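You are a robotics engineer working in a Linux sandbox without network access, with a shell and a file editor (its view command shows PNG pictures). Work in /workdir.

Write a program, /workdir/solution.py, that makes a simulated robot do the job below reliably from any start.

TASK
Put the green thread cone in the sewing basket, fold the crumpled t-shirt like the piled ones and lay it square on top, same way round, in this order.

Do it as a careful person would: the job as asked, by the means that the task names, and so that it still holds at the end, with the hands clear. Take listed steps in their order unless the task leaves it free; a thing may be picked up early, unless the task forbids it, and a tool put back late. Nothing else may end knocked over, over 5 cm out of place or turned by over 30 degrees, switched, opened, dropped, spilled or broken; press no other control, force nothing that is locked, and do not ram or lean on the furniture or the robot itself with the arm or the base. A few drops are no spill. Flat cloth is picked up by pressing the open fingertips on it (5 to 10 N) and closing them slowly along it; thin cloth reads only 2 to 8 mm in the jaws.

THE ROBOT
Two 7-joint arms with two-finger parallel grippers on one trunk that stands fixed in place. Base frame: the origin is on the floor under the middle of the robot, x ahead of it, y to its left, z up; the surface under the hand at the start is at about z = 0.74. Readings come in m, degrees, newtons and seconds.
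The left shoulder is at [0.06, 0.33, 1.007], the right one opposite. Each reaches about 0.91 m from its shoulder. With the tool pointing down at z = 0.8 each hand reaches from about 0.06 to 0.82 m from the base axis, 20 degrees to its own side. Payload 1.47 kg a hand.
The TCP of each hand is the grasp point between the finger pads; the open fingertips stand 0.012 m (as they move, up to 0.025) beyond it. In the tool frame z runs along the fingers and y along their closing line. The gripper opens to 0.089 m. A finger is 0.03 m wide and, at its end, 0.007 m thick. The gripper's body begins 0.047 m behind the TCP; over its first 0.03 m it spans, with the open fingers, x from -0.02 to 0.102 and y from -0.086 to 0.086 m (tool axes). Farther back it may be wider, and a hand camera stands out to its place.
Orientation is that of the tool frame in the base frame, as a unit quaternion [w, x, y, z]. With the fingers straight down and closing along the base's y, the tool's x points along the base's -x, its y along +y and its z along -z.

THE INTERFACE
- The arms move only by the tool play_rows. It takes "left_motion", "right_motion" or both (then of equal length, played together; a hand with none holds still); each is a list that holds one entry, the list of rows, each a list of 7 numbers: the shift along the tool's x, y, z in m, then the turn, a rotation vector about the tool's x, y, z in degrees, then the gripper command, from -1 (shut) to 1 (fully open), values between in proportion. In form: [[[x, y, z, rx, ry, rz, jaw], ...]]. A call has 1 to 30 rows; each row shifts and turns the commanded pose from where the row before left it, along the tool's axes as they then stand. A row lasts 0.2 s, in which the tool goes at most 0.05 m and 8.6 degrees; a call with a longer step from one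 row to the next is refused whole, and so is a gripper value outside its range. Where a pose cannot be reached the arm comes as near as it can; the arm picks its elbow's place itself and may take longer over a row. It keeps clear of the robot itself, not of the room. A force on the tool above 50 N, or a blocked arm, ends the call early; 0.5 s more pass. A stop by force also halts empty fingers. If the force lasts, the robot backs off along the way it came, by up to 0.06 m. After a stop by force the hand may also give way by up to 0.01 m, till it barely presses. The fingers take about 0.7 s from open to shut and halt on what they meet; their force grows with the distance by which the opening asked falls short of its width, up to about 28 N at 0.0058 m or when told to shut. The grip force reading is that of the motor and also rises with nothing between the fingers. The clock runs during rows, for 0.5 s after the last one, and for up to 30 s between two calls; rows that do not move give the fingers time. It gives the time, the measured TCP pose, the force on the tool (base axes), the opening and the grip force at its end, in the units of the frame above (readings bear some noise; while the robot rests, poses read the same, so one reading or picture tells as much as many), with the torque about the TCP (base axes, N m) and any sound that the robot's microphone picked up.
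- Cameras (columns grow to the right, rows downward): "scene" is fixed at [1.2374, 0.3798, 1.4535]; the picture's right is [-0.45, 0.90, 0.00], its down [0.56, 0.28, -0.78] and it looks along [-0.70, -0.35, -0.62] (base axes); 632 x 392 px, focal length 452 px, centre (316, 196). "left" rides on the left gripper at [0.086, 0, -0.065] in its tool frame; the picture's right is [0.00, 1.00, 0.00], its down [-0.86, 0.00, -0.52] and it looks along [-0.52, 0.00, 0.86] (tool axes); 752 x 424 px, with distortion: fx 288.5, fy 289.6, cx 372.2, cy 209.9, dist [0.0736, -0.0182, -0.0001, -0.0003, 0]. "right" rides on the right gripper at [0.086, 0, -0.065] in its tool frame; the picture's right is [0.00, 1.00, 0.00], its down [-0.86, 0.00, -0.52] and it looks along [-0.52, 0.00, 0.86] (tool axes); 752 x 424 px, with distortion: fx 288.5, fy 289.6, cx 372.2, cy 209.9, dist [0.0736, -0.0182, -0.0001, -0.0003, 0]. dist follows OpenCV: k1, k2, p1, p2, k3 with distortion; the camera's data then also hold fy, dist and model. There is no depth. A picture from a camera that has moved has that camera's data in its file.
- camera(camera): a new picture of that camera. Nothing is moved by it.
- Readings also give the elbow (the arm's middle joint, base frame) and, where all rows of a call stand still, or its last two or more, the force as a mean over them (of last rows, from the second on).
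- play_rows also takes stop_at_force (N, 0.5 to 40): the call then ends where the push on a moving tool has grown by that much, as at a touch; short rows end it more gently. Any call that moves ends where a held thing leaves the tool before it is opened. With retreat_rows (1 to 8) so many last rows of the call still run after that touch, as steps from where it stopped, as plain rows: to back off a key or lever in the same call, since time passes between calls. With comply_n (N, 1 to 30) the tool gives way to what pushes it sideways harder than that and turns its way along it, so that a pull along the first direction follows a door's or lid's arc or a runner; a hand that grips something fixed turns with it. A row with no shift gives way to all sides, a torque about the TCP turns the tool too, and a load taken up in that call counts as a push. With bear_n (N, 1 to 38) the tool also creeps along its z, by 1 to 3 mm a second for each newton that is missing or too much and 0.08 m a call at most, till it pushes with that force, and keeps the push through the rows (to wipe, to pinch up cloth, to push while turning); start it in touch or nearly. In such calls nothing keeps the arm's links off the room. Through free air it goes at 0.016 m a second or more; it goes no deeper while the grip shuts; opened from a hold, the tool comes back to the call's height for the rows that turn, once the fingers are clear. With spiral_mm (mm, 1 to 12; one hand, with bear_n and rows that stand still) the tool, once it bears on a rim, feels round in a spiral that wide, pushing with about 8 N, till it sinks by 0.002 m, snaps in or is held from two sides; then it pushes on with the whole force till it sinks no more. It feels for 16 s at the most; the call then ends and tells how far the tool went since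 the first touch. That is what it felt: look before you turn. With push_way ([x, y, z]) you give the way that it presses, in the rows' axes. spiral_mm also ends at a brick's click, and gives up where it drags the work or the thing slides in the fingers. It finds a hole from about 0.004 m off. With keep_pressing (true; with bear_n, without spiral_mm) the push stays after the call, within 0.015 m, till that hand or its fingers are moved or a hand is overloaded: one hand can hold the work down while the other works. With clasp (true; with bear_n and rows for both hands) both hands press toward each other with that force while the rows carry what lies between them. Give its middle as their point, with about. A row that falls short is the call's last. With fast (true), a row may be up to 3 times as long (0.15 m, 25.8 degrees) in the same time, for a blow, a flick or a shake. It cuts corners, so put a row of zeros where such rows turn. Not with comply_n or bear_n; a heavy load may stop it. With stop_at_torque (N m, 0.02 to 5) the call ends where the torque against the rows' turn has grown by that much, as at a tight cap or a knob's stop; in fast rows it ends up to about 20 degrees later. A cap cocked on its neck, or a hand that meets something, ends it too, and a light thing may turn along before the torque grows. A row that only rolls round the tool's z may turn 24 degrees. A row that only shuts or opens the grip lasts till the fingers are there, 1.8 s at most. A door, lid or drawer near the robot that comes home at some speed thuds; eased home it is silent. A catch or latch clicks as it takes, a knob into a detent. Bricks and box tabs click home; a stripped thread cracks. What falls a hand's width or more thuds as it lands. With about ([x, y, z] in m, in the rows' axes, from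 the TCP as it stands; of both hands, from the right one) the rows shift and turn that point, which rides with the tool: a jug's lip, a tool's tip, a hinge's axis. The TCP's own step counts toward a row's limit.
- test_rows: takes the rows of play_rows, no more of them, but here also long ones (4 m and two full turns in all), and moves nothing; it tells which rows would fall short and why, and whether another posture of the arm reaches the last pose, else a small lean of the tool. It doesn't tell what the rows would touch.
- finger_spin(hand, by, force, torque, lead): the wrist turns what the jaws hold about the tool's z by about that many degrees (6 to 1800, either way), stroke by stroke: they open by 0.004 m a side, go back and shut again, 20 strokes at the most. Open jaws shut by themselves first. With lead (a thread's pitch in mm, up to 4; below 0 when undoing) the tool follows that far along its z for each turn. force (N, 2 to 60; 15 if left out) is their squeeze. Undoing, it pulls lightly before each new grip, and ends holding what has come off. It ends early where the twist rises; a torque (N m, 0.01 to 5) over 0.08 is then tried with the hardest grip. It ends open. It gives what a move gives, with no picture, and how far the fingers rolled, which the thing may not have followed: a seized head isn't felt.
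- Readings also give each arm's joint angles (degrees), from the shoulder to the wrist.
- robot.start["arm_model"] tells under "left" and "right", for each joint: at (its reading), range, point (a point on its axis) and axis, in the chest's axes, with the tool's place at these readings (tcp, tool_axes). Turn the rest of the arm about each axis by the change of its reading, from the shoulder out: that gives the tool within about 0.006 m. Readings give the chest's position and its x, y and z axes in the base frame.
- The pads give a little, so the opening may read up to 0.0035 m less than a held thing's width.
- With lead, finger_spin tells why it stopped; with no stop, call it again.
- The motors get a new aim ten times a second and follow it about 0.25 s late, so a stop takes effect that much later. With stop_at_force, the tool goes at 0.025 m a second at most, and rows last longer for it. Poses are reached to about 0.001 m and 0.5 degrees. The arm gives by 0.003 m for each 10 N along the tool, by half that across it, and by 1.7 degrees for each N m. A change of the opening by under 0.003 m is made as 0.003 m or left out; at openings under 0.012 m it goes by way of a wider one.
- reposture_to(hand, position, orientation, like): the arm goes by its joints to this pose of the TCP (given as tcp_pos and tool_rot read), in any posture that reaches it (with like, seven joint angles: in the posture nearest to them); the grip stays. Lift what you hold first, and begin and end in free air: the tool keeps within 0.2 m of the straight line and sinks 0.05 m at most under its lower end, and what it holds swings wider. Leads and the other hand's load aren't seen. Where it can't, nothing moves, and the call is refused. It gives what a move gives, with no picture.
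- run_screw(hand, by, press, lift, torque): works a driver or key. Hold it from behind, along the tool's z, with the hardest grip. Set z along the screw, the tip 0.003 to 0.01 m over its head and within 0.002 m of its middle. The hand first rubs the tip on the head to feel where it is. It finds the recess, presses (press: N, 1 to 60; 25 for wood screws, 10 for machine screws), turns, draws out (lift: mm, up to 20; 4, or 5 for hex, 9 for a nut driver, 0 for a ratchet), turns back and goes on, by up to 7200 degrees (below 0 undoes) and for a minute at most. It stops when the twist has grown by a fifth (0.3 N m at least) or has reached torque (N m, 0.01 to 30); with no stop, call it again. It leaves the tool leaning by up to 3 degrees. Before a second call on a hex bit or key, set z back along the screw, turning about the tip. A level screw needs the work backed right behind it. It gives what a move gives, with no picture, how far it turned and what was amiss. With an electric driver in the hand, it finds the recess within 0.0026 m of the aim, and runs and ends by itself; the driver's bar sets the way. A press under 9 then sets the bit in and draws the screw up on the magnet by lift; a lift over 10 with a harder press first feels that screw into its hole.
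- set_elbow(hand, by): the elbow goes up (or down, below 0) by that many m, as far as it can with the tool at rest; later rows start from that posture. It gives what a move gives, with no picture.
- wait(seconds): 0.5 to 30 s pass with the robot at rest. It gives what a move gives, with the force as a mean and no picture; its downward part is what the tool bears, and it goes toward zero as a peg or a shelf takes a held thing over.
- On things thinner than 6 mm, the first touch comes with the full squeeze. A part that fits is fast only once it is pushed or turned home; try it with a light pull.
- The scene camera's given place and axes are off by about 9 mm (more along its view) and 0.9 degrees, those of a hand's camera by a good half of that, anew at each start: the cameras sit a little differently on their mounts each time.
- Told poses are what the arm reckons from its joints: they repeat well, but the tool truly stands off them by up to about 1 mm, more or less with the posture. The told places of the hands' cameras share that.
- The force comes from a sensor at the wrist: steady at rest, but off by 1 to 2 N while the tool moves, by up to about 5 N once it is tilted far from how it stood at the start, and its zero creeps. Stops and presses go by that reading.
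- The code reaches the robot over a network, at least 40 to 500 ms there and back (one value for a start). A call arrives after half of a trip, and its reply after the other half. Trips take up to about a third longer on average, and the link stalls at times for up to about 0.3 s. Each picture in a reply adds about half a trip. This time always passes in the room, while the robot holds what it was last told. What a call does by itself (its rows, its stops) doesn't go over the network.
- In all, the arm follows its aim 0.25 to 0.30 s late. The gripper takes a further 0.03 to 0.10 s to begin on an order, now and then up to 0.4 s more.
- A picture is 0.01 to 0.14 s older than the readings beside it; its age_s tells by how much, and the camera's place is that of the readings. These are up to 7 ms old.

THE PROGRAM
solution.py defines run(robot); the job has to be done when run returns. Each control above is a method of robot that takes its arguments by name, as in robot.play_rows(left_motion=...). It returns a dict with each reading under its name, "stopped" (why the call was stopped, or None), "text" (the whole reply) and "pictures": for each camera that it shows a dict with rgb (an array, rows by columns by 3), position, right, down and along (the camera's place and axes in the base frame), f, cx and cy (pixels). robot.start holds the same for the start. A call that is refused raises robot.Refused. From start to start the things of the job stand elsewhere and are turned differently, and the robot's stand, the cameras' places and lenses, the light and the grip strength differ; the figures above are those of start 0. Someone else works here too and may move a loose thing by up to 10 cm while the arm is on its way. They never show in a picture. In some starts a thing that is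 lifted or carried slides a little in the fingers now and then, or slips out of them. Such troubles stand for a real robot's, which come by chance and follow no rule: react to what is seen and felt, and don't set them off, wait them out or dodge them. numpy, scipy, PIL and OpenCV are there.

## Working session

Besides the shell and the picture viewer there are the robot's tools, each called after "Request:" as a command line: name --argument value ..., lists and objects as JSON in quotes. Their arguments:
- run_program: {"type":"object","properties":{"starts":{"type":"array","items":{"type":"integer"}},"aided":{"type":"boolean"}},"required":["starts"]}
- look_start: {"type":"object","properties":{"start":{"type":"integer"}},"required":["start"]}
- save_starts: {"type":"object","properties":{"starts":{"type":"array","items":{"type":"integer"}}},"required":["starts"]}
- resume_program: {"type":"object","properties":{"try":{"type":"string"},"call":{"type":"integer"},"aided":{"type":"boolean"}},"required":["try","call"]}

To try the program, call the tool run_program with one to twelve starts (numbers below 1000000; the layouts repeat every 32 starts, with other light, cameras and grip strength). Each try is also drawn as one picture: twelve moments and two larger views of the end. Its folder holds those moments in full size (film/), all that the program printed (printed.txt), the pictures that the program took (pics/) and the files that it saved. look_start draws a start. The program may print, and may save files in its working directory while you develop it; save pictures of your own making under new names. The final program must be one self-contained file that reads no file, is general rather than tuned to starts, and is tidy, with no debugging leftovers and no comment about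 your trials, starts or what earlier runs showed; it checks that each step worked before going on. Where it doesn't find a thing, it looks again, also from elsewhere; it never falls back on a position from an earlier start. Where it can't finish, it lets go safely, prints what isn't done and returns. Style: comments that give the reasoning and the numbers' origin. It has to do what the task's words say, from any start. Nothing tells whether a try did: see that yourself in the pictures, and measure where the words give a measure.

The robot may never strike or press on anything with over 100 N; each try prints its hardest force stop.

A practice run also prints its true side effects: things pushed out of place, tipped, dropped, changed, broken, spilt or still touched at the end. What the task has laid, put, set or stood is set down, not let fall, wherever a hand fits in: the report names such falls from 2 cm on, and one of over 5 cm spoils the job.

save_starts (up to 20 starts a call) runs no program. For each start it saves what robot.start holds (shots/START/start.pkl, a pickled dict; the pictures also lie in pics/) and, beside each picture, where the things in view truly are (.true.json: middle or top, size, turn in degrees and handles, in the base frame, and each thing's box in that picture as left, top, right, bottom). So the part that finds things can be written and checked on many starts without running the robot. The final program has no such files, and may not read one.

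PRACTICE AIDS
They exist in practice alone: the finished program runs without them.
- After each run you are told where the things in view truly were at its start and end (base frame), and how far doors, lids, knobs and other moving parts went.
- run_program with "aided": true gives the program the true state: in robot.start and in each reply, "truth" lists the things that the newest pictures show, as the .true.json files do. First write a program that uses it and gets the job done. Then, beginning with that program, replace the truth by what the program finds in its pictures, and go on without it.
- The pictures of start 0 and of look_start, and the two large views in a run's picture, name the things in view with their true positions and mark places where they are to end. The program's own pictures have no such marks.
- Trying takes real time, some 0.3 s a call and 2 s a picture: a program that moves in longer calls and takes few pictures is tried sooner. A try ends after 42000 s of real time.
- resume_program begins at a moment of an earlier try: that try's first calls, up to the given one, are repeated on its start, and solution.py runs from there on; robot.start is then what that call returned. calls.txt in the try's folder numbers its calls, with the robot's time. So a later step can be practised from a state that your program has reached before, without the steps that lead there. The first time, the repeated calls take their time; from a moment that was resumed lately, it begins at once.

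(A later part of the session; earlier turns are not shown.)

```bash
cd /workdir; cat src/a_core.py
```

```text
"""Put the thread cone in the basket, then spread, fold and pile the t-shirt."""
import itertools

import cv2
import numpy as np
from scipy.ndimage import gaussian_filter1d
from scipy.optimize import least_squares
from scipy.spatial import cKDTree
from scipy.spatial.transform import Rotation

HANDS = ("left", "right")
SIDE = {"left": 1.0, "right": -1.0}
OTHER = {"left": "right", "right": "left"}
SHOULDER = {h: np.array([0.06, 0.33 * SIDE[h], 1.007]) for h in HANDS}
OPEN = 0.089          # widest opening of the jaws
TIP = 0.025           # fingertips beyond the TCP at openings under about 0.05 m
# The arm, from robot.start["arm_model"]: the wrist centre lies 0.247 m behind
# the TCP and 0.076 m to the side of the tool's axis. Stretched out it is
# 0.649 m from the shoulder, folded up 0.14 m; a margin is kept at both ends.
WRIST_BACK, WRIST_SIDE, SPAN_MIN, SPAN_MAX = 0.247, 0.076, 0.21, 0.625
UPPER_ARM, FOREARM = 0.298, 0.351


class Trouble(Exception):
    """A step did not work out; the caller may look again and retry."""


# ------------------------------------------------------------------ geometry

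def unit(v):
    v = np.asarray(v, float)
    return v / max(np.linalg.norm(v), 1e-9)


def perp(v):
    """v turned a quarter turn to the left."""
    return np.array([-v[1], v[0]])


def heading(v):
    return np.degrees(np.arctan2(v[1], v[0]))


def direction(degrees):
    return np.array([np.cos(np.radians(degrees)), np.sin(np.radians(degrees))])


def dist(a, b):
    return float(np.linalg.norm(np.subtract(a, b)))


def wrap(degrees):
    return (degrees + 180.0) % 360.0 - 180.0


# A pose is seven numbers: the point between the fingertips (x, y, z), the lean
# of the fingers from straight down toward +x and +y and the yaw (degrees), and
# the opening. At yaw 180 the jaws close along y and the camera is on the far
# side; that is also the middle of the last joint's range.
XY, Z, LEAN, YAW, GAP = slice(0, 2), 2, slice(3, 5), 5, 6


def pose(xy, z, yaw, lean=(0.0, 0.0), gap=0.0):
    return np.array([xy[0], xy[1], z, lean[0], lean[1], yaw, gap], float)


def changed(s, xy=None, z=None, yaw=None, lean=None, gap=None):
    s = s.copy()
    for part, value in ((XY, xy), (Z, z), (YAW, yaw), (LEAN, lean), (GAP, gap)):
        if value is not None:
            s[part] = value
    return s


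def tilt(lean):
    return cv2.Rodrigues(np.radians([lean[1], -lean[0], 0.0]))[0]


def axes(s):
    """The tool's axes as columns."""
    c, n = direction(s[YAW])
    return tilt(s[LEAN]) @ np.array([[-c, -n, 0.0], [-n, c, 0.0], [0.0, 0.0, -1.0]])


def tcp(s):
    return s[:3] - TIP * axes(s)[:, 2]


def backed(s, by):
    """The pose drawn back along the fingers."""
    s = s.copy()
    s[:3] -= by * axes(s)[:, 2]
    return s


def azimuth(hand, s):
    """The way that the arm points, seen from above."""
    return heading((backed(s, WRIST_BACK)[:3] - SHOULDER[hand])[:2])


def span(hand, s):
    """Distance from the shoulder to the wrist centre."""
    along = axes(s)[:, 2]
    w = s[:3] - (TIP + WRIST_BACK) * along - SHOULDER[hand]
    ahead = w @ along
    return float(np.hypot(ahead, np.linalg.norm(w - ahead * along) - WRIST_SIDE))


def reachable(hand, s):
    return SPAN_MIN <= span(hand, s) <= SPAN_MAX


def within_reach(hand, s):
    """The pose, its fingers leant away from (or toward) the shoulder as far as the reach asks, or as far as helps."""
    out = unit(s[XY] - SHOULDER[hand][:2])
    sign = 1.0 if span(hand, s) > SPAN_MAX else -1.0
    for extra in np.arange(0.0, 80.0, 2.0):
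        t = changed(s, lean=s[LEAN] + sign * extra * out)
        if reachable(hand, t):
            break
    return t


def far_out(hand, xy, z):
    """Whether a hand would have to lean by more than 70 degrees to get to a place."""
    return span(hand, pose(xy, z, 180.0, 70 * unit(xy - SHOULDER[hand][:2]))) > SPAN_MAX - 0.005


def yaw_strain(hand, s):
    """Roughly the last joint's angle; it ends at 175 degrees either way."""
    return abs(s[YAW] - 180.0 - azimuth(hand, s))


def yaws_closing_along(hand, xy, way):
    """The yaws, nearest to the middle of the range first, at which the jaws close along way."""
    middle = 180.0 + heading(np.asarray(xy) - SHOULDER[hand][:2])
    first = middle + wrap(2 * (heading(way) - 90.0 - middle)) / 2
    second = first + (180.0 if first < middle else -180.0)
    return [yaw for yaw in (first, second) if abs(yaw - middle) < 155.0]


def finger_drop(s):
    """How far the lowest corner of a finger (0.03 m wide, 0.007 m thick) is under the pose's point."""
    R = axes(s)
    return 0.015 * abs(R[2, 0]) + (s[GAP] / 2 + 0.007) * abs(R[2, 1])


def tip_retreat(gap):
    """The fingers swing on links 0.055 m long: fully open, their tips stand 0.013 m farther back than TIP says."""
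    return 0.055 - np.sqrt(0.055 ** 2 - (gap / 2 - 0.009) ** 2)


def hand_points(s):
    """Corners of the fingertips, then of the knuckles, the gripper's body and its camera, from the data sheet."""
    outer, half = s[GAP] / 2 + 0.007, 0.05 + s[GAP] * 0.4
    corners = [(x, y, TIP) for x in (-0.012, 0.012) for y in (-outer, outer)]
    corners += [(x, y, -0.02) for x in (-0.015, 0.015) for y in (-outer - 0.014, outer + 0.014)]
    corners += [(x, y, -0.047) for x in (-0.02, 0.03) for y in (-half, 0.0, half)]
    corners += [(x, y, z) for x in (0.065, 0.102) for y in (-0.022, 0.022) for z in (-0.047, -0.085)]
    return tcp(s) + np.array(corners) @ axes(s).T


# The hand as a chain of balls in the tool's axes: x, y, z and radius.
HAND_BALLS = np.array([(0, 0, 0.01, 0.022), (0, 0, -0.03, 0.03), (0, 0.04, -0.07, 0.032), (0, -0.04, -0.07, 0.032),
                       (0.085, 0, -0.068, 0.03), (0.06, 0, -0.12, 0.025), (0, 0, -0.12, 0.055),
                       (0, 0, -0.18, 0.055), (0, 0, -0.25, 0.06)])


def arm_balls(hand, s):
    """Middles and radii of balls that cover hand and forearm, with the elbow up."""
    R, point = axes(s), tcp(s)
    wrist = point - WRIST_BACK * R[:, 2]
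    back = SHOULDER[hand] - wrist
    wrist = wrist + WRIST_SIDE * unit(back - (back @ R[:, 2]) * R[:, 2])
    out, length = unit(wrist - SHOULDER[hand]), np.clip(dist(wrist, SHOULDER[hand]), 0.1, 0.645)
    ahead = (UPPER_ARM ** 2 - FOREARM ** 2 + length ** 2) / (2 * length)
    rise = np.sqrt(max(UPPER_ARM ** 2 - ahead ** 2, 0.0))
    elbow = SHOULDER[hand] + ahead * out + rise * unit((0, 0, 1) - out[2] * out)
    middles = np.vstack([point + HAND_BALLS[:, :3] @ R.T, np.linspace(wrist, elbow, 6)])
    return middles, np.r_[HAND_BALLS[:, 3], [0.06] * 6]


def wrist_bend(hand, s):
    """How far the fingers bend down from the forearm. For its offsets, the wrist's joint is straight at about 20."""
    wrist, elbow = arm_balls(hand, s)[0][[-6, -1]]
    forearm, fingers = unit(wrist - elbow), axes(s)[:, 2]
    return np.degrees(np.arccos(forearm @ fingers)) * np.sign(np.cross(forearm, fingers)[:2] @ direction(azimuth(hand, s) + 90))


def gap_between(a, b):
    """Free space between two sets of balls."""
    return float((np.linalg.norm(a[0][:, None] - b[0][None], axis=2) - a[1][:, None] - b[1][None]).min())


# -------------------------------------------------------------------- motion

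class Arms:
    """Moves the hands through poses and keeps track of what was commanded."""

    def __init__(self, robot):
        self.robot = robot
        self.reading = robot.start
        self.at = {}
        for hand in HANDS:
            self.at[hand] = self.measured(hand, self.width(hand) if self.width(hand) > 0.012 else 0.0)

    @property
    def time(self):
        return self.reading["time"]

    def joint(self, hand, number):
        return self.reading[hand + "_joint angles"][number - 1]

    def width(self, hand):
        return self.reading[hand + "_gripper_width"]

    def force(self, hand):
        return np.array(self.reading[hand + "_force"], float)

    def holds(self, hand):
        """Empty jaws read 0.0000 m when shut, the thinnest hold of cloth 0.0015 m."""
        return self.at[hand][GAP] == 0.0 and self.width(hand) > 0.0006

    def measured(self, hand, gap):
        w, x, y, z = self.reading[hand + "_tool_rot"]
        R = Rotation.from_quat([x, y, z, w]).as_matrix()
        along = R[:, 2]
        lean = unit(along[:2]) * np.degrees(np.arctan2(np.hypot(*along[:2]), -along[2]))
        tip = np.array(self.reading[hand + "_tcp_pos"]) + TIP * along
        s = pose(tip, tip[2], heading(-(tilt(lean).T @ R)[:2, 0]), lean, gap)
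        # Of the yaws that differ by whole turns, the last joint tells the true one.
        near = 180.0 + azimuth(hand, s) + SIDE[hand] * self.joint(hand, 7)
        s[YAW] = near + wrap(s[YAW] - near)
        return s

    def order(self, control, **arguments):
        try:
            self.reading = control(**arguments)
        except self.robot.Refused as refusal:
            raise Trouble(str(refusal))

    def picture(self, camera):
        return self.robot.camera(camera=camera)["pictures"][camera]

    def steps(self, paths, step, turn):
        """Poses for each row; both hands pass their waypoints together."""
        rows = {h: [self.at[h]] for h in paths}
        for goals in zip(*paths.values()):
            moves = {h: goal - rows[h][-1] for h, goal in zip(paths, goals)}
            count = 1
            for move in moves.values():
                angle = np.hypot(np.linalg.norm(move[LEAN]), move[YAW]) + 0.3 * np.linalg.norm(move[LEAN])
                length = np.linalg.norm(move[:3]) + TIP * np.radians(np.linalg.norm(move[LEAN]))
                count = max(count, int(np.ceil(max(length / step, angle / turn) - 1e-6)))
            for hand, move in moves.items():
                first = rows[hand][-1]
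                rows[hand] += [first + move * k / count for k in range(1, count + 1)]
        return rows

    @staticmethod
    def encode(poses):
        rows = []
        for a, b in zip(poses, poses[1:]):
            R = axes(a)
            spin = np.degrees(Rotation.from_matrix(R.T @ axes(b)).as_rotvec())
            jaw = np.clip(2 * b[GAP] / OPEN - 1, -1, 1)
            rows.append([float(v) for v in (*(R.T @ (tcp(b) - tcp(a))), *spin, jaw)])
        return [rows]

    def apart(self, **paths):
        """The least free space between the arms on these paths."""
        rows = self.steps(paths, 0.04, 20.0)
        count = len(next(iter(rows.values())))
        left, right = (rows.get(h, [self.at[h]] * count)[1:] for h in HANDS)
        return min(gap_between(arm_balls("left", a), arm_balls("right", b)) for a, b in zip(left, right))

    def feasible(self, **paths):
        """Whether the arms stay apart on these paths and the robot finds no fault with them."""
        if self.apart(**paths) < 0.005:
            return False
        rows = self.steps(paths, 0.12, 30.0)
        try:
            reply = self.robot.test_rows(**{h + "_motion": self.encode(r[:31]) for h, r in rows.items()})
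        except self.robot.Refused:
            return False
        return "short" not in reply["text"]

    def move(self, step=0.045, turn=8.0, touch=None, **paths):
        """Play the paths. With touch (N) a contact ends the move, and True is returned."""
        rows = self.steps(paths, step, turn)
        count = len(next(iter(rows.values()))) - 1
        options = {"stop_at_force": touch} if touch else {}
        for first in range(0, count, 30):
            part = {h: r[first:first + 31] for h, r in rows.items()}
            self.order(self.robot.play_rows, **{h + "_motion": self.encode(r) for h, r in part.items()}, **options)
            stopped = self.reading["stopped"]
            short = "out of reach" in self.reading["text"]
            for hand, poses in part.items():
                gap = poses[-1][GAP]
                if stopped or short:
                    gap = min(poses, key=lambda s: dist(tcp(s), self.reading[hand + "_tcp_pos"]))[GAP]
                self.at[hand] = self.measured(hand, gap) if stopped or short else poses[-1]
            if stopped and touch and "as much as was asked" in stopped:
                return True
            if stopped:
                raise Trouble(stopped)
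            if short and any(dist(self.at[h][:3], p[-1][:3]) > 0.008 for h, p in part.items()):
                raise Trouble("an arm fell short of its goal")
        return False

    def untwist(self, hand):
        """With the upper arm upright, joints 1 and 3 drift against each other, and in time run into their ends."""
        s = self.at[hand]
        if abs(self.joint(hand, 3)) > 18:
            self.reset(hand, s)
        # Quite upright, the two joints share one axis and can't be told apart; 0.1 m nearer they can.
        nearer = changed(s, xy=s[XY] + 0.1 * unit(SHOULDER[hand][:2] - s[XY]))
        if abs(self.joint(hand, 3)) > 30 and reachable(hand, nearer) and self.apart(**{hand: [nearer]}) > 0.03:
            self.reset(hand, nearer)
            self.move(**{hand: [s]})

    def reset(self, hand, s):
        """Go to a pose by the joints, into the plain posture: elbow up, wrist untwisted."""
        x, y, z, w = Rotation.from_matrix(axes(s)).as_quat()
        like = [-SIDE[hand] * azimuth(hand, s), -10.0, 0.0, 115.0, 0.0, 70.0,
                SIDE[hand] * (s[YAW] - 180.0 - azimuth(hand, s))]
        self.order(self.robot.reposture_to, hand=hand, position=[float(v) for v in tcp(s)],
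                   orientation=[float(v) for v in (w, x, y, z)], like=[float(v) for v in like])
        gap = self.at[hand][GAP]
        self.at[hand] = self.measured(hand, gap) if self.reading["stopped"] else changed(s, gap=gap)
```

```bash
cd /workdir; cat src/h_stack.py
```

```text
# -------------------------------------------------------------------- piling

BITE, LAYERS, THICK, FINAL, LOW, PUSH, SHRINK = 0.078, 0.0095, 0.004, 0.018, 0.012, 0.0015, 0.022
REACH, PIN, EXTRA = 0.06, 0.014, 0.001


def swung(frame, shift, turn, share=1.0):
    """A frame part of the way along the circular arc that shifts and turns it by so much."""
    half = np.radians(turn) / 2
    length = np.sin(share * half) / np.sin(half) if abs(turn) > 0.1 else share
    return Frame(frame.origin + length * Frame((0, 0), turn * (share - 1) / 2).turned(shift), frame.angle + share * turn)


class Stacker:
    """Lays the folded shirt on the pile, face up.

    That takes both hands, for in one it hangs in pleats. Where the left arm does not reach the pile, the pile
    is slid nearer first and back to its place afterwards."""

    def __init__(self, bench):
        self.bench, self.arms = bench, bench.arms
        self.home = None                  # the pile's own place, while it is away from it
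        self.loaded = False               # whether the shirt has been put on it

    def see_pile(self):
        bench = self.bench
        if not any(bench.see_pile(bench.look("right", bench.pile.centre, distance)) for distance in (0.45, 0.6, 0.7)):
            raise Trouble("the pile is not to be seen")

    # ---- sliding the pile

    def push_path(self, goal):
        """Hand poses that push the pile toward a frame, and the frame that they take it to.

        Two fingertips side by side steer it like a barrow, as long as the line of the push runs between them."""
        bench, pile = self.bench, self.bench.pile
        start, shift = pile.frame, goal.origin - pile.centre
        length = np.linalg.norm(shift)
        turn = np.clip(wrap(goal.angle - start.angle), -180 * length, 180 * length)
        way = heading(shift) - turn / 2 - start.angle
        for face in sorted((0, 90, 180, 270), key=lambda face: abs(wrap(way - face)))[:2]:
            slant = np.clip(wrap(way - face), -25, 25)       # within the fingers' friction
            push = direction(start.angle + face + slant + turn / 2)
            push *= push @ shift
            depth = (pile.width if face % 180 else pile.length) / 2
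            # To turn it, the push has to pass its middle by its radius of gyration (0.08 m) squared over the arc's radius.
            aside = -depth * np.tan(np.radians(slant)) - 0.08 ** 2 * np.radians(turn) / max(length, 0.01)

            def at(share, off, height):
                frame = swung(start, push, turn, share)
                frame = Frame(frame.origin, frame.angle + face)
                xy = frame.place((-depth - 0.016 - off, np.clip(aside, -0.04, 0.04)))
                plain = 180.0 + heading(pile.centre - SHOULDER["right"][:2])
                yaw = plain + wrap(start.angle + face - plain) + share * turn
                s = within_reach("right", pose(xy, bench.table + height, yaw, 15 * frame.up, 0.075))
                return changed(s, z=s[Z] + finger_drop(s) - 0.002)

            path = [at(0, 0.025, 0.1), at(0, 0.025, 0.0), *(at(k, 0, 0.0) for k in np.linspace(0, 1, 7)),
                    at(1, 0.02, 0.003), at(1, 0.03, 0.12)]
            if (np.linalg.norm(push) > 0.01 and all(0.19 < span("right", s) < 0.635 and yaw_strain("right", s) < 155 for s in path)
                    and max(finger_drop(s) for s in path[1:-1]) < 0.022
                    and min(s[LEAN] @ direction(s[YAW]) for s in path[1:-1]) > 0):
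                return path, swung(start, push, turn)
        return None, start

    def slide(self, goal):
        bench, arms = self.bench, self.arms
        path, end = self.push_path(goal)
        if path is None:
            raise Trouble("the pile can't be pushed that way")
        bench.go_alone("right", path[0])
        arms.move(step=0.02, right=[changed(path[1], z=path[1][Z] + 0.06)])
        if arms.move(touch=6.0, right=[path[1]]) and arms.at["right"][Z] > path[1][Z] + 0.012:
            raise Trouble("the fingers met something beside the pile")
        arms.move(step=0.012, turn=3.0, right=path[2:-2])
        bench.pile = bench.pile.moved(end)
        arms.move(step=0.025, right=path[-2:])

    def awkwardness(self, frame):
        """How ill the hands would get at a pile: stretched to its far corners, or crowded over its near ones."""
        far = np.array([dist(frame.place((0.07, SIDE[h] * 0.07)), SHOULDER[h][:2]) for h in HANDS])
        near = [self.held(frame, -0.13, self.bench.pile_top + height, 0.07) for height in (0.1, 0.2)]
        room = min(gap_between(*(arm_balls(h, poses[h]) for h in HANDS)) for poses in near)
        # 0.8 m from its shoulder a hand leans by 35 degrees. Nearer than x = 0.28 m the left arm crosses the trunk.
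        return (3.0 * np.maximum(far - 0.8, 0.0).sum() + 10.0 * max(0.0, 0.01 - room)
                + 1.5 * max(0.0, 0.28 - near[0]["left"][0]))

    def places(self):
        """Where the pile and, beside it, the folded shirt had best lie."""
        bench, pile, options = self.bench, self.bench.pile, []
        x = max(bench.edge + 0.18, 0.57)

        def beside(outline):
            """The y of an outline's points abreast of the shirt."""
            points = sampled(outline, 0.02)[0]
            return points[abs(points[:, 0] - x) < 0.16, 1]

        basket = beside(bench.basket).min(initial=0.4)
        for length, slant, bend in itertools.product(np.arange(0.0, 0.35, 0.02), range(-20, 21, 10), range(-150, 151, 50)):
            turn = bend * length
            frame = swung(pile.frame, length * direction(pile.frame.angle + 90 + slant + turn / 2), turn)
            outline = pile.moved(frame).outline
            # Turning, the shirt sweeps a circle of 0.15 m.
            low, high = beside(outline).max(initial=-0.4) + 0.155, basket - 0.155
            y = np.clip(0.0, low, high) if low < high else (low + high) / 2
            cost = (self.awkwardness(frame) + 0.06 * (length > 0) + 0.5 * length + 0.0007 * (abs(slant) + abs(turn))
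                    + 0.0007 * abs(frame.angle) + 4 * max(0.0, low - high) + 0.5 * abs(y))
            if length == 0 or outline[:, 0].min() > bench.edge + 0.01:
                options.append((cost, length, frame, np.array([x, y])))
        return next((frame, spot) for _, length, frame, spot in sorted(options, key=lambda option: option[0])
                    if length == 0 or self.push_path(frame)[0])

    def see_stack(self):
        """The picture of the pile with the shirt on it as a map, and their outline in that."""
        bench = self.bench
        rgb = bench.look("right", bench.pile.centre, 0.45).map(bench.pile_top + 0.012)
        found = patches(rgb, YELLOW, 0.02)
        if not found:
            raise Trouble("the pile is not to be seen")
        return rgb, min(found, key=lambda outline: dist(middle(outline), bench.pile.centre))

    def put_back(self):
        """Slide the pile back to where it was found."""
        bench = self.bench
        for _ in range(4):
            if self.home is None or (dist(bench.pile.centre, self.home.origin) < 0.022
                                     and abs(wrap(bench.pile.frame.angle - self.home.angle)) < 15):
                self.home = None
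                return
            # How the shirt lies on the pile is measured first; from it the pile's place is known afterwards.
            before = self.stack_frame()
            on_pile = bench.pile.frame.local(before.origin), before.angle - bench.pile.frame.angle
            self.slide(self.home)
            after = self.stack_frame()
            angle = after.angle - on_pile[1]
            bench.pile = bench.pile.moved(Frame(after.origin - Frame((0, 0), angle).turned(on_pile[0]), angle))
        raise Trouble("the pile is not back in its place")

    def stack_frame(self):
        centre, way, _, _ = box_around(self.see_stack()[1])
        angle = self.bench.pile.frame.angle
        return Frame(centre, angle + wrap(4 * (heading(way) - angle)) / 4)

    # ---- the shirt

    def spin(self, packet, spot):
        """Turn the folded shirt about on the table, under two fingertips, so that its crease faces away."""
        bench, arms = self.bench, self.arms
        # Facing a little to the left of straight out, it leaves the right wrist some turn to spare.
        goal = Frame(spot, heading(spot - (0.1, -0.06)))
        turn = wrap(goal.angle - packet.frame.angle) + 180.0
        centre = packet.frame.place((packet.length / 2 - 0.01, 0))
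        # Both fingertips bear only if the hand stands upright, here and at the goal.
        hand = min(("right", "left"), key=lambda h: max(SPAN_MAX, *(span(h, pose(xy, bench.table, 180.0)) for xy in (centre, spot))))
        s = within_reach(hand, pose(centre, bench.table + 0.07, 180.0, gap=OPEN))
        s[YAW] += azimuth(hand, s) - turn / 2
        bench.go_alone(hand, s)
        arms.move(**{hand: [changed(s, z=bench.table + 0.025)]})
        if not arms.move(touch=4.0, **{hand: [changed(s, z=bench.table - 0.02)]}):
            raise Trouble("the fingers did not meet the folded shirt")
        s = arms.at[hand]
        arms.move(turn=6.0, step=0.02, **{hand: [changed(s, yaw=s[YAW] + turn, xy=goal.place((0.01, 0)), lean=(0, 0))]})
        arms.move(**{hand: [changed(arms.at[hand], z=bench.table + 0.1)]})
        return Frame(goal.place((packet.length / 2, 0)), goal.angle + 180.0)

    def held(self, frame, along, height, half, lean=0.0, gap=0.0):
        """Poses for both hands either side of a frame, closing along it, their lowest corners at a height.

        Both cameras point to the right, and the hands lean apart a little to make room for the left one."""
        found = {}
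        for hand in HANDS:
            s = within_reach(hand, pose(frame.place((along, SIDE[hand] * half)), height, frame.angle + 90.0,
                                        lean * frame.up - 6 * SIDE[hand] * frame.left, gap))
            found[hand] = changed(s, z=height + finger_drop(s) - tip_retreat(gap))
        return found

    def take(self, packet):
        """Pinch both corners of the open end through both leaves, and lift them. Returns whether that worked.

        The far finger pins them. The hand tips so that the near one stays on the table as it sweeps in: if that
        is as little as 0.003 m up, it passes over the thin shoulder seam."""
        bench, arms = self.bench, self.arms
        end = Frame(packet.frame.place((packet.length, 0)), packet.frame.angle + 180.0)
        half = max(packet.width / 2 - 0.019, 0.07)
        sweep = [self.held(end, BITE - gap / 2, bench.table - PUSH, half,
                           min(np.degrees(np.arcsin(LAYERS / (gap + 0.007))), 14.0), gap)
                 for gap in np.linspace(OPEN - 0.001, 0.012, 10)]
        bench.go(**{h: changed(s, z=s[Z] + 0.04) for h, s in sweep[0].items()})
        bench.press(**sweep[0])
        shut = {h: changed(s, z=s[Z] + 0.002, gap=0.0) for h, s in sweep[-1].items()}
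        bench.through(*sweep[1:], shut, step=0.007)
        bench.through(self.held(end, BITE + 0.015, bench.table + 0.07, half, 12.0), step=0.02)
        if min(arms.width(hand) for hand in HANDS) > THICK:
            return True
        bench.through({h: changed(s, z=s[Z] + 0.008) for h, s in shut.items()}, step=0.02)
        bench.release(*HANDS)
        return False

    def lay(self, packet):
        """Lift the shirt till it hangs, crease down, and turn it over on to the pile, from the near end to the far one."""
        bench, arms, pile = self.bench, self.arms, self.bench.pile
        left, right = (arms.at[hand][XY] for hand in HANDS)
        here, half = Frame((left + right) / 2, heading(left - right) - 90.0), dist(left, right) / 2
        drop, top = packet.length - BITE, bench.pile_top
        last = (packet.length - SHRINK) / 2 - BITE + 0.007
        crease, high = last - drop, top + drop + 0.025
        bench.through(self.held(here, 0.05, bench.table + 0.15, half, 5.0), self.held(here, 0.1, high, half),
                      self.held(pile.frame, crease - 0.025, high, half), step=0.03)
        if min(arms.width(hand) for hand in HANDS) < THICK:
            raise Trouble("the shirt slipped out of a hand")
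        # The crease is drawn over the pile's near edge, which keeps the shirt taut.
        self.loaded = True
        bench.through(*(self.held(pile.frame, crease + drop * np.sin(np.radians(swing)),
                                  top + FINAL + 0.84 * drop * np.cos(np.radians(swing)), half, -swing / 6)
                        for swing in (0, 25, 50, 70, 90)), step=0.02)
        # Let go, the pinched end stands up; the fingers behind it stroke it down.
        bench.through(*(self.held(pile.frame, last + on, top + height, half, lean, 0.035) for on, height, lean in
                        ((0.011, FINAL, -10), (0.011, FINAL, -10), (0.04, LOW, 8), (REACH, LOW, 8))), step=0.01)
        bench.release(*HANDS)

    def touch(self, frame):
        """Set the nearly shut fingertips lightly on the pile at a frame, their closing line along it."""
        bench, arms = self.bench, self.arms
        yaw = yaws_closing_along("right", frame.origin, frame.up)[0]
        s = within_reach("right", pose(frame.origin, bench.pile_top + 0.03, yaw, gap=0.012))
        bench.go_alone("right", s)
        if not arms.move(touch=3.0, right=[changed(s, z=bench.pile_top - 0.02)]):
            raise Trouble("the fingers did not meet the pile")
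        return arms.at["right"]

    def feel_pile(self):
        """The strokes that follow have to clear the pile by a few mm, and the camera's height is not that good."""
        s = self.touch(self.bench.pile.frame)
        self.bench.pile_top = s[Z] - finger_drop(s)
        self.arms.move(right=[changed(s, z=s[Z] + 0.05)])

    def smooth(self, aside=0.035, slant=20):
        """Stroke the collar's end flat, on either side of the neck.

        As the jaws open, one fingertip stays put and holds the shirt, so the other can't drag it off the pile."""
        bench, pile = self.bench, self.bench.pile
        for side in (1, -1):
            frame = Frame(pile.frame.place((PIN, aside * side)), pile.frame.angle + slant * side)
            s = self.touch(frame)
            _, closing, down = axes(s).T
            away = closing * np.sign(closing[:2] @ frame.up)
            path = [changed(s, gap=gap) for gap in np.linspace(s[GAP], OPEN, 14)]
            for t in path:
                t[:3] += away * (t[GAP] - s[GAP]) / 2 + down * (tip_retreat(t[GAP]) + EXTRA)
            self.arms.move(right=[*path, path[-1], changed(path[-1], z=s[Z] + 0.06)])

    def lies_well(self):
        """The print is where the pile's was and the same way round, and no cloth is over 0.025 m beyond its edges."""
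        pile = self.bench.pile
        rgb, outline = self.see_stack()
        dot = mark_on(rgb, outline, RED, 15)
        beyond = (abs(pile.frame.local(outline)) - (pile.length / 2, pile.width / 2)).max()
        return (dot is not None and dist(dot, pile.dot) < 0.03 and beyond < 0.025
                and unit(dot - words_on(rgb, outline)) @ pile.frame.up > 0.9)

    def run(self, packet):
        bench = self.bench
        # Where the shirt lies against the pile, the two are not told apart; the pile is seen again once it has room.
        bench.see_pile(bench.look("right", bench.pile.centre, 0.45))
        place, spot = self.places()
        frame = self.spin(packet, spot)
        if dist(place.origin, bench.pile.centre) > 0.01:
            self.home = self.home or bench.pile.frame
            self.slide(place)
        self.see_pile()
        self.feel_pile()
        for _ in range(3):
            packet = bench.look_at_packet(frame)
            if self.take(packet):
                self.lay(packet)
                self.smooth()
                if not self.lies_well():
                    raise Trouble("the shirt does not lie square on the pile")
                return
        raise Trouble("the hands got no hold of the folded shirt")

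    def take_off(self):
        """Lift a badly laid shirt off the pile, and let it down in a heap on the free side of the table."""
        bench, arms = self.bench, self.arms
        # Its collar is where it is loosest, so that is where a pinch holds best.
        for along in (0.06, 0.0, -0.06):
            grips = bench.grips("right", bench.pile.frame.place((along, 0)), bench.pile.frame.up, 0.05, bench.pile_top, 90)
            if not grips:
                continue
            bench.go_alone("right", bench.raised("right", grips[0][1]))
            if bench.pinch({"right": grips[0][1]}):
                x, y = bench.hem_line() + 0.17, (bench.pile.outline[:, 1].max() + bench.basket[:, 1].min()) / 2
                path = [changed(arms.at["right"], z=bench.table + 0.3), pose((x, y), bench.table + 0.5, 180.0, (20, 0)),
                        pose((x, y), bench.table + 0.06, 180.0)]
                arms.move(right=[within_reach("right", s) for s in path])
            bench.release("right")
            if bench.cloth_in(bench.look("right", bench.centre, 0.64)):
                self.loaded = False
                return
        raise Trouble("the shirt could not be taken off the pile again")


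# ------------------------------------------------------------------- the job

def pile_shirt(bench, stacker):
    """Spread, fold and pile the shirt; when a step goes wrong, begin again."""
    for rounds_left in reversed(range(4)):
        try:
            if stacker.loaded:
                stacker.take_off()
            stacker.put_back()
            return stacker.run(Folder(bench, Spreader(bench).run()).run())
        except Trouble:
            if not rounds_left or bench.arms.time > LAST_ROUND:
                raise
            bench.let_go()


def run(robot):
    bench = Bench(robot)
    stacker = Stacker(bench)
    try:
        bench.survey()
        for step in (ConeJob(bench).run, lambda: pile_shirt(bench, stacker), stacker.put_back):
            try:
                step()
            except Trouble as trouble:
                print("Not done:", trouble)
                bench.let_go()
    except Trouble as trouble:
        print("Nothing is done:", trouble)
    bench.let_go()
```

```bash
cd /workdir; cat src/d_bench.py
```

```text
# ------------------------------------------------------------- the workplace

BASKET_HEIGHT, CONE_HEIGHT = 0.05, 0.086      # as the cameras measure them
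# The ray, in the tool's axes, through the middle of that part of a hand camera's
# picture which the open fingers leave free (rows 0 to 268), and the camera's place.
FREE_RAY, CAMERA = unit((-0.325, 0.0, 0.98)), np.array([0.086, 0.0, -0.065])


def nearer_hand(xy):
    return "left" if xy[1] > 0.1 else "right"


class Pile:
    """The folded shirts. Their frame lies in the middle, and points to the collar."""

    def __init__(self, frame, length, width, dot):
        self.frame, self.length, self.width, self.dot = frame, length, width, dot
        self.centre, self.outline = frame.origin, rectangle(frame.origin, frame.up, length, width)

    def moved(self, frame):
        return Pile(frame, self.length, self.width, frame.place(self.frame.local(self.dot)))


class Bench:
    """Knows where things are, and moves the hands among them."""

    def __init__(self, robot):
        self.arms = Arms(robot)
        self.fix = {hand: np.zeros(6) for hand in HANDS}
        self.table = 0.74                     # from the robot's description
        self.pile_level = self.table + 0.035  # of the pile's print, until the camera has measured it
        self.pile_top = self.table + 0.045    # what a fingertip meets, until one has felt it
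        self.pile = self.basket = None
        self.edge = 0.3
        self.centre = np.array([0.55, 0.0])   # of the free room between basket and pile

    # ---- moving

    def obstacles(self):
        """Outlines with the height of their tops."""
        found = [(self.pile.outline, self.pile_top)] if self.pile else []
        if self.basket is not None:
            found += [(self.basket, self.table + BASKET_HEIGHT),
                      (rectangle(middle(self.basket), direction(0), 0.07, 0.07), self.table + CONE_HEIGHT + 0.01)]
        return found

    def clear(self, s):
        """Whether the hand keeps off table, pile and basket in this pose."""
        points = hand_points(s)
        if points[8:, 2].min() < self.table + 0.02:
            return False
        for outline, top in self.obstacles():
            for i, p in enumerate(points):
                # Fingertips may press on a top; the rest of the hand stays over it. Outlines are good to 0.008 m.
                if p[2] < top + (-0.005 if i < 4 else 0.002) and depth_in(outline, p) > -0.008:
                    return False
        return True

    def rest(self, hand):
        """A pose beside the work, out of the other arm's way and out of its camera's."""
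        y = SIDE[hand] * max(0.3, SIDE[hand] * self.centre[1] + 0.37)
        return pose((0.42, y), self.table + 0.3, 180.0 + 25 * SIDE[hand], gap=OPEN)

    def go_alone(self, hand, goal):
        """Take one hand to a pose, and the other to rest: farther out than usual if the first needs the room."""
        other, busy = OTHER[hand], arm_balls(hand, goal)
        aside = self.rest(other)
        for _ in range(4):
            if gap_between(busy, arm_balls(other, aside)) < 0.08:
                aside[XY] += (-0.02, 0.05 * SIDE[other])
        self.go(**{hand: goal, other: aside})

    def raised(self, hand, s, height=0.15):
        return within_reach(hand, changed(s, z=max(s[Z], self.table + height)))

    def routes(self, goals):
        """Ways to the goals over the things on the table: directly or by way of rest, both at once or in turn."""
        def orders(legs):
            yield [dict(zip(legs, poses)) for poses in zip(*legs.values())]
            for hands in itertools.permutations(legs) if len(legs) == 2 else ():
                yield [{hand: s} for hand in hands for s in legs[hand]]

        at = self.arms.at
        leave = {h: [self.raised(h, at[h]), self.rest(h)] for h in goals}
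        arrive = {h: [self.raised(h, s), s] for h, s in goals.items()}
        for stations in itertools.chain(orders({h: leave[h][:1] + arrive[h] for h in goals}),
                                        (a + b for a in orders(leave) for b in orders(arrive))):
            paths = {h: [at[h]] for h in goals}
            for station in stations:
                for hand, path in paths.items():
                    path.append(station.get(hand, path[-1]))
            yield {h: path[1:] for h, path in paths.items()}

    def go(self, **goals):
        """Take empty hands to poses."""
        arms = self.arms
        if ("left" in goals and azimuth("left", goals["left"]) > -20
                and (arms.joint("left", 1) > 40 or abs(arms.joint("left", 3)) > 35)):
            # Drawn straight back from across the table, the left arm would put its elbow out, where a wall may be.
            arms.move(left=[self.raised("left", arms.at["left"], 0.2)])
            arms.reset("left", self.rest("left"))
        for attempt in range(2):
            for paths in self.routes(goals):
                if arms.feasible(**paths):
                    arms.move(**paths)
                    for hand, goal in goals.items():
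                        if goal[Z] > self.table + 0.22:
                            arms.untwist(hand)
                    return
            if attempt == 0:
                # Long moves can wind an arm up; it is unwound at its resting place.
                arms.move(**{h: [self.raised(h, arms.at[h])] for h in goals})
                for hand in HANDS:
                    if not arms.holds(hand):
                        arms.reset(hand, self.rest(hand))
        raise Trouble("no way for the %s hand" % " and the ".join(goals))

    def grips(self, hand, xy, way, gap, z=None, slack=45):
        """Poses that pinch at xy, closing along way or up to slack degrees off it, each with a cost; the best first.

        The hand leans only about its closing line, so that both fingertips touch."""
        found = []
        for twist in range(-slack, slack + 1, 15):
            for yaw in yaws_closing_along(hand, xy, direction(heading(way) + twist)):
                for lean in (-20, -10, 0, 10, 20, 30, 40):
                    camera = -direction(yaw)
                    s = pose(xy + camera * 0.012 * np.clip(lean / 20, -1, 1), 0.0, yaw, lean * camera, gap)
                    s[Z] = (self.table if z is None else z) + 0.001 + 0.8 * finger_drop(s)
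                    cost = abs(twist) + 0.8 * abs(lean) + 0.15 * yaw_strain(hand, s) - 8 * SIDE[hand] * camera[1]
                    if reachable(hand, s) and yaw_strain(hand, s) < 150:
                        found.append((cost, s))
        return [(cost, s) for cost, s in sorted(found, key=lambda option: option[0]) if self.clear(s)]

    def edge_grips(self, hand, xy, inward, gap, slack):
        """Grips on an edge, as cost and [open pose, shut pose].

        The inner finger stays where it presses, and the outer one sweeps the edge up to it."""
        found = []
        for cost, grip in self.grips(hand, xy, inward, gap, slack=slack):
            closing = axes(grip)[:2, 1]
            opened = changed(grip, xy=grip[XY] - closing * np.sign(closing @ inward) * (gap / 2 - 0.002))
            if self.clear(opened):
                found.append((cost, [opened, changed(grip, gap=0.0)]))
        return found

    def pair(self, xy, height, half, yaws, lean, angle=0.0):
        """Poses for both hands, either side of a place. Close together, they lean apart to make room."""
        across = direction(angle + 90)
        found = {}
        for hand in HANDS:
            out = SIDE[hand] * across
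            s = within_reach(hand, pose(xy + half * out, self.table + height, yaws[hand] + angle,
                                        lean * direction(angle) - (10 if half < 0.13 else 3) * out))
            plain = 180.0 + azimuth(hand, s)
            s[YAW] = np.clip(s[YAW], plain - 140, plain + 140)
            while not self.clear(s):
                s[Z] += 0.005
            found[hand] = s
        return found

    def through(self, *stations, **options):
        """Move both hands through pairs of poses."""
        return self.arms.move(**{hand: [poses[hand] for poses in stations] for hand in HANDS}, **options)

    def best_pair(self, options):
        """Of each hand's paths, listed with their costs, the cheapest two that leave the arms room; or None."""
        left, right = ([(cost, path, [arm_balls(hand, s) for s in path]) for cost, path in options[hand][:80]]
                       for hand in HANDS)
        for a, b in sorted(itertools.product(left, right), key=lambda pair: pair[0][0] + pair[1][0]):
            if all(gap_between(*balls) > 0.022 for balls in zip(a[2], b[2])):
                return a[0] + b[0], {"left": a[1], "right": b[1]}
        return None

    def press(self, **goals):
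        """Lower hands the last bit on to the cloth; one that meets a thick layer stays on top of it."""
        arms = self.arms
        while goals and arms.move(touch=12.0, **{h: [s] for h, s in goals.items()}):
            del goals[max(goals, key=lambda h: arms.force(h)[2])]

    def pinch(self, grips, ends=None):
        """Press the open fingertips on the cloth and shut them; with ends, the hands slide there as they shut.

        Returns whether they all got hold."""
        arms = self.arms
        self.go(**{h: changed(s, z=s[Z] + 0.02) for h, s in grips.items()})
        self.press(**grips)
        paths = {}
        for hand in grips:
            s = arms.at[hand]
            change = ends[hand] - grips[hand] if ends else np.zeros(7)
            paths[hand] = [changed(s + change * k, gap=s[GAP] * (1 - k)) for k in (0.25, 0.5, 0.75, 1, 1)]
        arms.move(**{h: path if ends else path[-1:] for h, path in paths.items()})
        return all(arms.holds(hand) for hand in grips)

    def pinch_edge(self, paths):
        """Pinch with both hands by the first two poses of their paths. After a miss they let go, and False is returned."""
        if self.pinch({h: path[0] for h, path in paths.items()}, {h: path[1] for h, path in paths.items()}):
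            return True
        self.release(*HANDS)
        return False

    def release(self, *hands, gap=0.03):
        """Open a little and draw the fingers straight out of the cloth."""
        paths = {}
        for hand in hands:
            s = changed(self.arms.at[hand], gap=gap)
            out = within_reach(hand, backed(s, 0.05))
            paths[hand] = [s, out, within_reach(hand, changed(out, z=out[Z] + 0.06))]
        self.arms.move(step=0.03, **paths)

    def let_go(self):
        """After a mishap: put down what the hands hold, and take them to their resting places."""
        arms = self.arms
        for hand in HANDS:
            try:
                if arms.holds(hand):
                    s = arms.at[hand]
                    xy = np.clip(s[XY], self.centre - (0.1, 0.1), self.centre + (0.02, 0.1))
                    if s[Z] > self.table + 0.06:
                        arms.move(**{hand: [within_reach(hand, changed(s, xy=xy, z=self.table + 0.13, lean=(0, 0)))]})
                        arms.move(touch=5.0, **{hand: [changed(arms.at[hand], z=self.table + 0.02)]})
                s = changed(arms.at[hand], gap=max(arms.width(hand) + 0.02, 0.03))
                s[GAP] = min(s[GAP], OPEN)
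                arms.move(**{hand: [s, s, within_reach(hand, changed(s, z=max(s[Z], self.table + 0.15)))]})
                arms.reset(hand, self.rest(hand))
            except Trouble:
                continue

    # ---- looking

    def view(self, hand):
        return View(self.arms.picture(hand), self.fix[hand])

    def look_pose(self, hand, xy, distance):
        """A pose that has a place in the middle of the camera's free view, as near straight down as the arm reaches."""
        out = unit(xy - SHOULDER[hand][:2])
        for extra in (0, 4, -4, 8, -8, 12, -12, 16, -16, 20, -20, 25, -25, 30, -30, 40):
            s = pose((0, 0), 0, 180.0, np.array([18.0, 0.0]) + extra * out, OPEN)
            s[:3] = np.r_[xy, self.table] - axes(s) @ (distance * FREE_RAY + CAMERA - (0, 0, TIP))
            if SPAN_MIN + 0.05 < span(hand, s) < SPAN_MAX - 0.02:
                return s
        raise Trouble("the %s camera can't be brought over a place" % hand)

    def look(self, hand, xy, distance=0.6):
        goal = self.look_pose(hand, np.asarray(xy), distance)
        if self.arms.holds(OTHER[hand]):
            self.go(**{hand: goal})
        else:
            self.go_alone(hand, goal)
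        return self.view(hand)

    def see_basket(self, view):
        """Update the basket's outline, if the picture shows all of it: its rim is a full rectangle."""
        for outline in patches(view.map(self.table + BASKET_HEIGHT), BLUE, 0.012):
            centre, way, length, width = box_around(outline)
            if 0.16 < length < 0.24 and 0.12 < width < 0.2 and view.shows(outline, self.table + BASKET_HEIGHT):
                self.basket = rectangle(centre, way, length, width)
                return True
        return False

    def see_pile(self, view):
        """Update the pile: a yellow rectangle with the print's red dot in its middle and green words under that."""
        rgb = view.map(self.pile_level)
        for outline in patches(rgb, YELLOW, 0.03):
            centre, way, length, width = box_around(outline)
            dot = mark_on(rgb, outline, RED, 15)
            if (dot is not None and dist(dot, centre) < 0.04 and length < 0.3
                    and area(outline) > 0.82 * length * width and view.shows(outline, self.pile_level)):
                words = words_on(rgb, outline)
                if abs(way @ unit(dot - words)) < 0.7:
                    way, length, width = perp(way), width, length
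                self.pile = Pile(Frame(centre, heading(way * np.sign(way @ (dot - words)))), length, width, dot)
                return True
        return False

    def cloth_in(self, view, height=0.005):
        """The largest piece of yellow on the table that is not the pile, or None."""
        z = self.table + height
        rgb = view.map(z)
        rgb[:max(0, int(to_cell((self.edge - 0.06, 0))[1]))] = 0
        corners = [np.r_[p, level] for p in self.pile.outline for level in (self.table, self.pile_top)]
        hidden = cv2.convexHull(view.places(view.pixels(corners), z).astype(np.float32))[:, 0]
        rgb[morph(filled(hidden), cv2.MORPH_DILATE, 0.004)] = 0
        near = [o for o in patches(rgb, YELLOW, 0.004) if dist(middle(o), self.centre) < 0.45]
        return Cloth(near[0], mark_on(rgb, near[0], RED, 15)) if near else None

    def look_at_cloth(self, xy=None, distance=0.64, height=0.005):
        """Look at the shirt; again, and from farther off, if a part of it is out of the picture."""
        xy = self.centre if xy is None else xy
        for attempt in range(3):
            view = self.look("right", xy, min(distance + 0.05 * attempt, 0.72))
            cloth = self.cloth_in(view, height)
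            if cloth and (attempt == 2 or view.shows(cloth.outline, self.table + height)):
                return cloth
            xy = (cloth.outline.min(0) + cloth.outline.max(0)) / 2 if cloth else self.centre - (0.1 * attempt, 0.1)
        raise Trouble("the shirt is not to be seen")

    def look_at_packet(self, frame):
        """The folded shirt as a band from its crease on, which is about where a frame is."""
        # Its rounded edges stand about 0.012 m over the table.
        packet = Band(self.look_at_cloth(frame.place((0.12, 0)), 0.45, 0.012), frame)
        if abs(packet.length - (LENGTH + SHORT) / 2) > 0.025 or abs(packet.width - self.pile.width - 0.005) > 0.025 or packet.bulge > 0.018:
            raise Trouble("the folded shirt is out of shape")
        return packet

    # ---- getting to know the place

    def survey(self):
        """Find basket, pile and the table's near edge, and the free room between them."""
        arms = self.arms
        for hand in HANDS:
            arms.reset(hand, pose((0.45, 0.26 * SIDE[hand] - 0.04), self.table + 0.46, 180.0, (22, 0)))
        for hand, see, y in (("left", self.see_basket, 0.38), ("right", self.see_pile, -0.4)):
            for place in ((0.55, y), (0.7, y), (0.4, y), (0.55, y / 2), (0.55, 1.4 * y)):
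                self.go(**{hand: self.look_pose(hand, np.array(place), 0.68)})
                if see(self.view(hand)):
                    break
            else:
                raise Trouble("the %s is not to be seen" % ("basket" if hand == "left" else "pile"))
        self.centre[1] = (self.basket[:, 1].min() + self.pile.outline[:, 1].max()) / 2
        self.calibrate()
        view = self.look("right", (0.45, self.centre[1]), 0.64)
        self.edge = near_edge(view.map(self.table), (0.55, self.centre[1]))
        self.centre[0] = self.hem_line() + LENGTH / 2

    def hem_line(self):
        """The x where the flat shirt begins: on the table, and not so near that the arms are cramped."""
        return max(self.edge + 0.012, 0.34)

    def folding_place(self):
        """Where the flat shirt is to lie: clear of pile and basket, and as near the middle as that allows.

        Each side is folded by both hands, so each arm has to reach across to the other's hem corner. Before
        that, both have to hold the hem over the collar's place; high up they reach 0.855 m from the shoulder."""
        def cost(frame):
            inside = max(depth_in(outline, p) for outline, _ in self.obstacles() for p in frame.place(Fit.points[::3]))
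            stretch = max(dist(frame.place((LENGTH, SIDE[h] * HEM[1])), SHOULDER[h][:2]) for h in HANDS)
            return (4 * max(0.0, inside + 0.04) + abs(frame.origin[1]) + 0.3 * abs(frame.place(FLOWER)[1])
                    + 0.003 * abs(frame.angle) + 6 * max(0.0, stretch - 0.855))

        return min((Frame((max(self.edge + 0.012 + HEM[1] * abs(direction(angle)[1]), self.hem_line()), y), angle)
                    for angle in range(-20, 21, 5) for y in self.centre[1] + np.arange(-0.15, 0.151, 0.01)), key=cost)

    def calibrate(self):
        """Find how the right camera sits on its mount, and the pile's height, from views of the pile's red dot."""
        dot = np.r_[self.pile.dot, self.pile_level]
        facing = 180.0 + heading(dot[:2] - SHOULDER["right"][:2])
        seen = []
        for turn, height, aside in ((0, 0.36, 0.12), (-80, 0.34, 0.0), (-80, 0.13, 0.0), (0, 0.13, 0.0),
                                    (80, 0.13, 0.0), (80, 0.34, 0.0), (0, 0.36, -0.12)):
            s = pose(dot[:2] + aside * direction(facing - 90), dot[2] + height, facing + turn, gap=OPEN)
            self.go(right=within_reach("right", s))
            view = View(self.arms.picture("right"))
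            pixel = view.spot(RED, dot, 0.04)
            if pixel is not None:
                seen.append((view, pixel))

        def misses(x):
            for view, _ in seen:
                view.mount(x[:6])
            # In units of the errors to expect: half a pixel; 5 mm and 0.01 rad on the mount; 0.02 m for the dot.
            return np.r_[np.ravel([view.pixels(x[6:]) - pixel for view, pixel in seen]) / 0.5,
                         x[:3] / 0.005, x[3:6] / 0.01, (x[6:] - dot) / 0.02]

        if len(seen) >= 4:
            x = least_squares(misses, np.r_[np.zeros(6), dot], loss="soft_l1", x_scale=0.01).x
            # The pile's rounded edges and its collar stand a little higher than its print.
            self.fix["right"], self.pile_level, self.pile_top = x[:6], x[8], x[8] + 0.008
        self.see_pile(self.look("right", self.pile.centre, 0.45))
```

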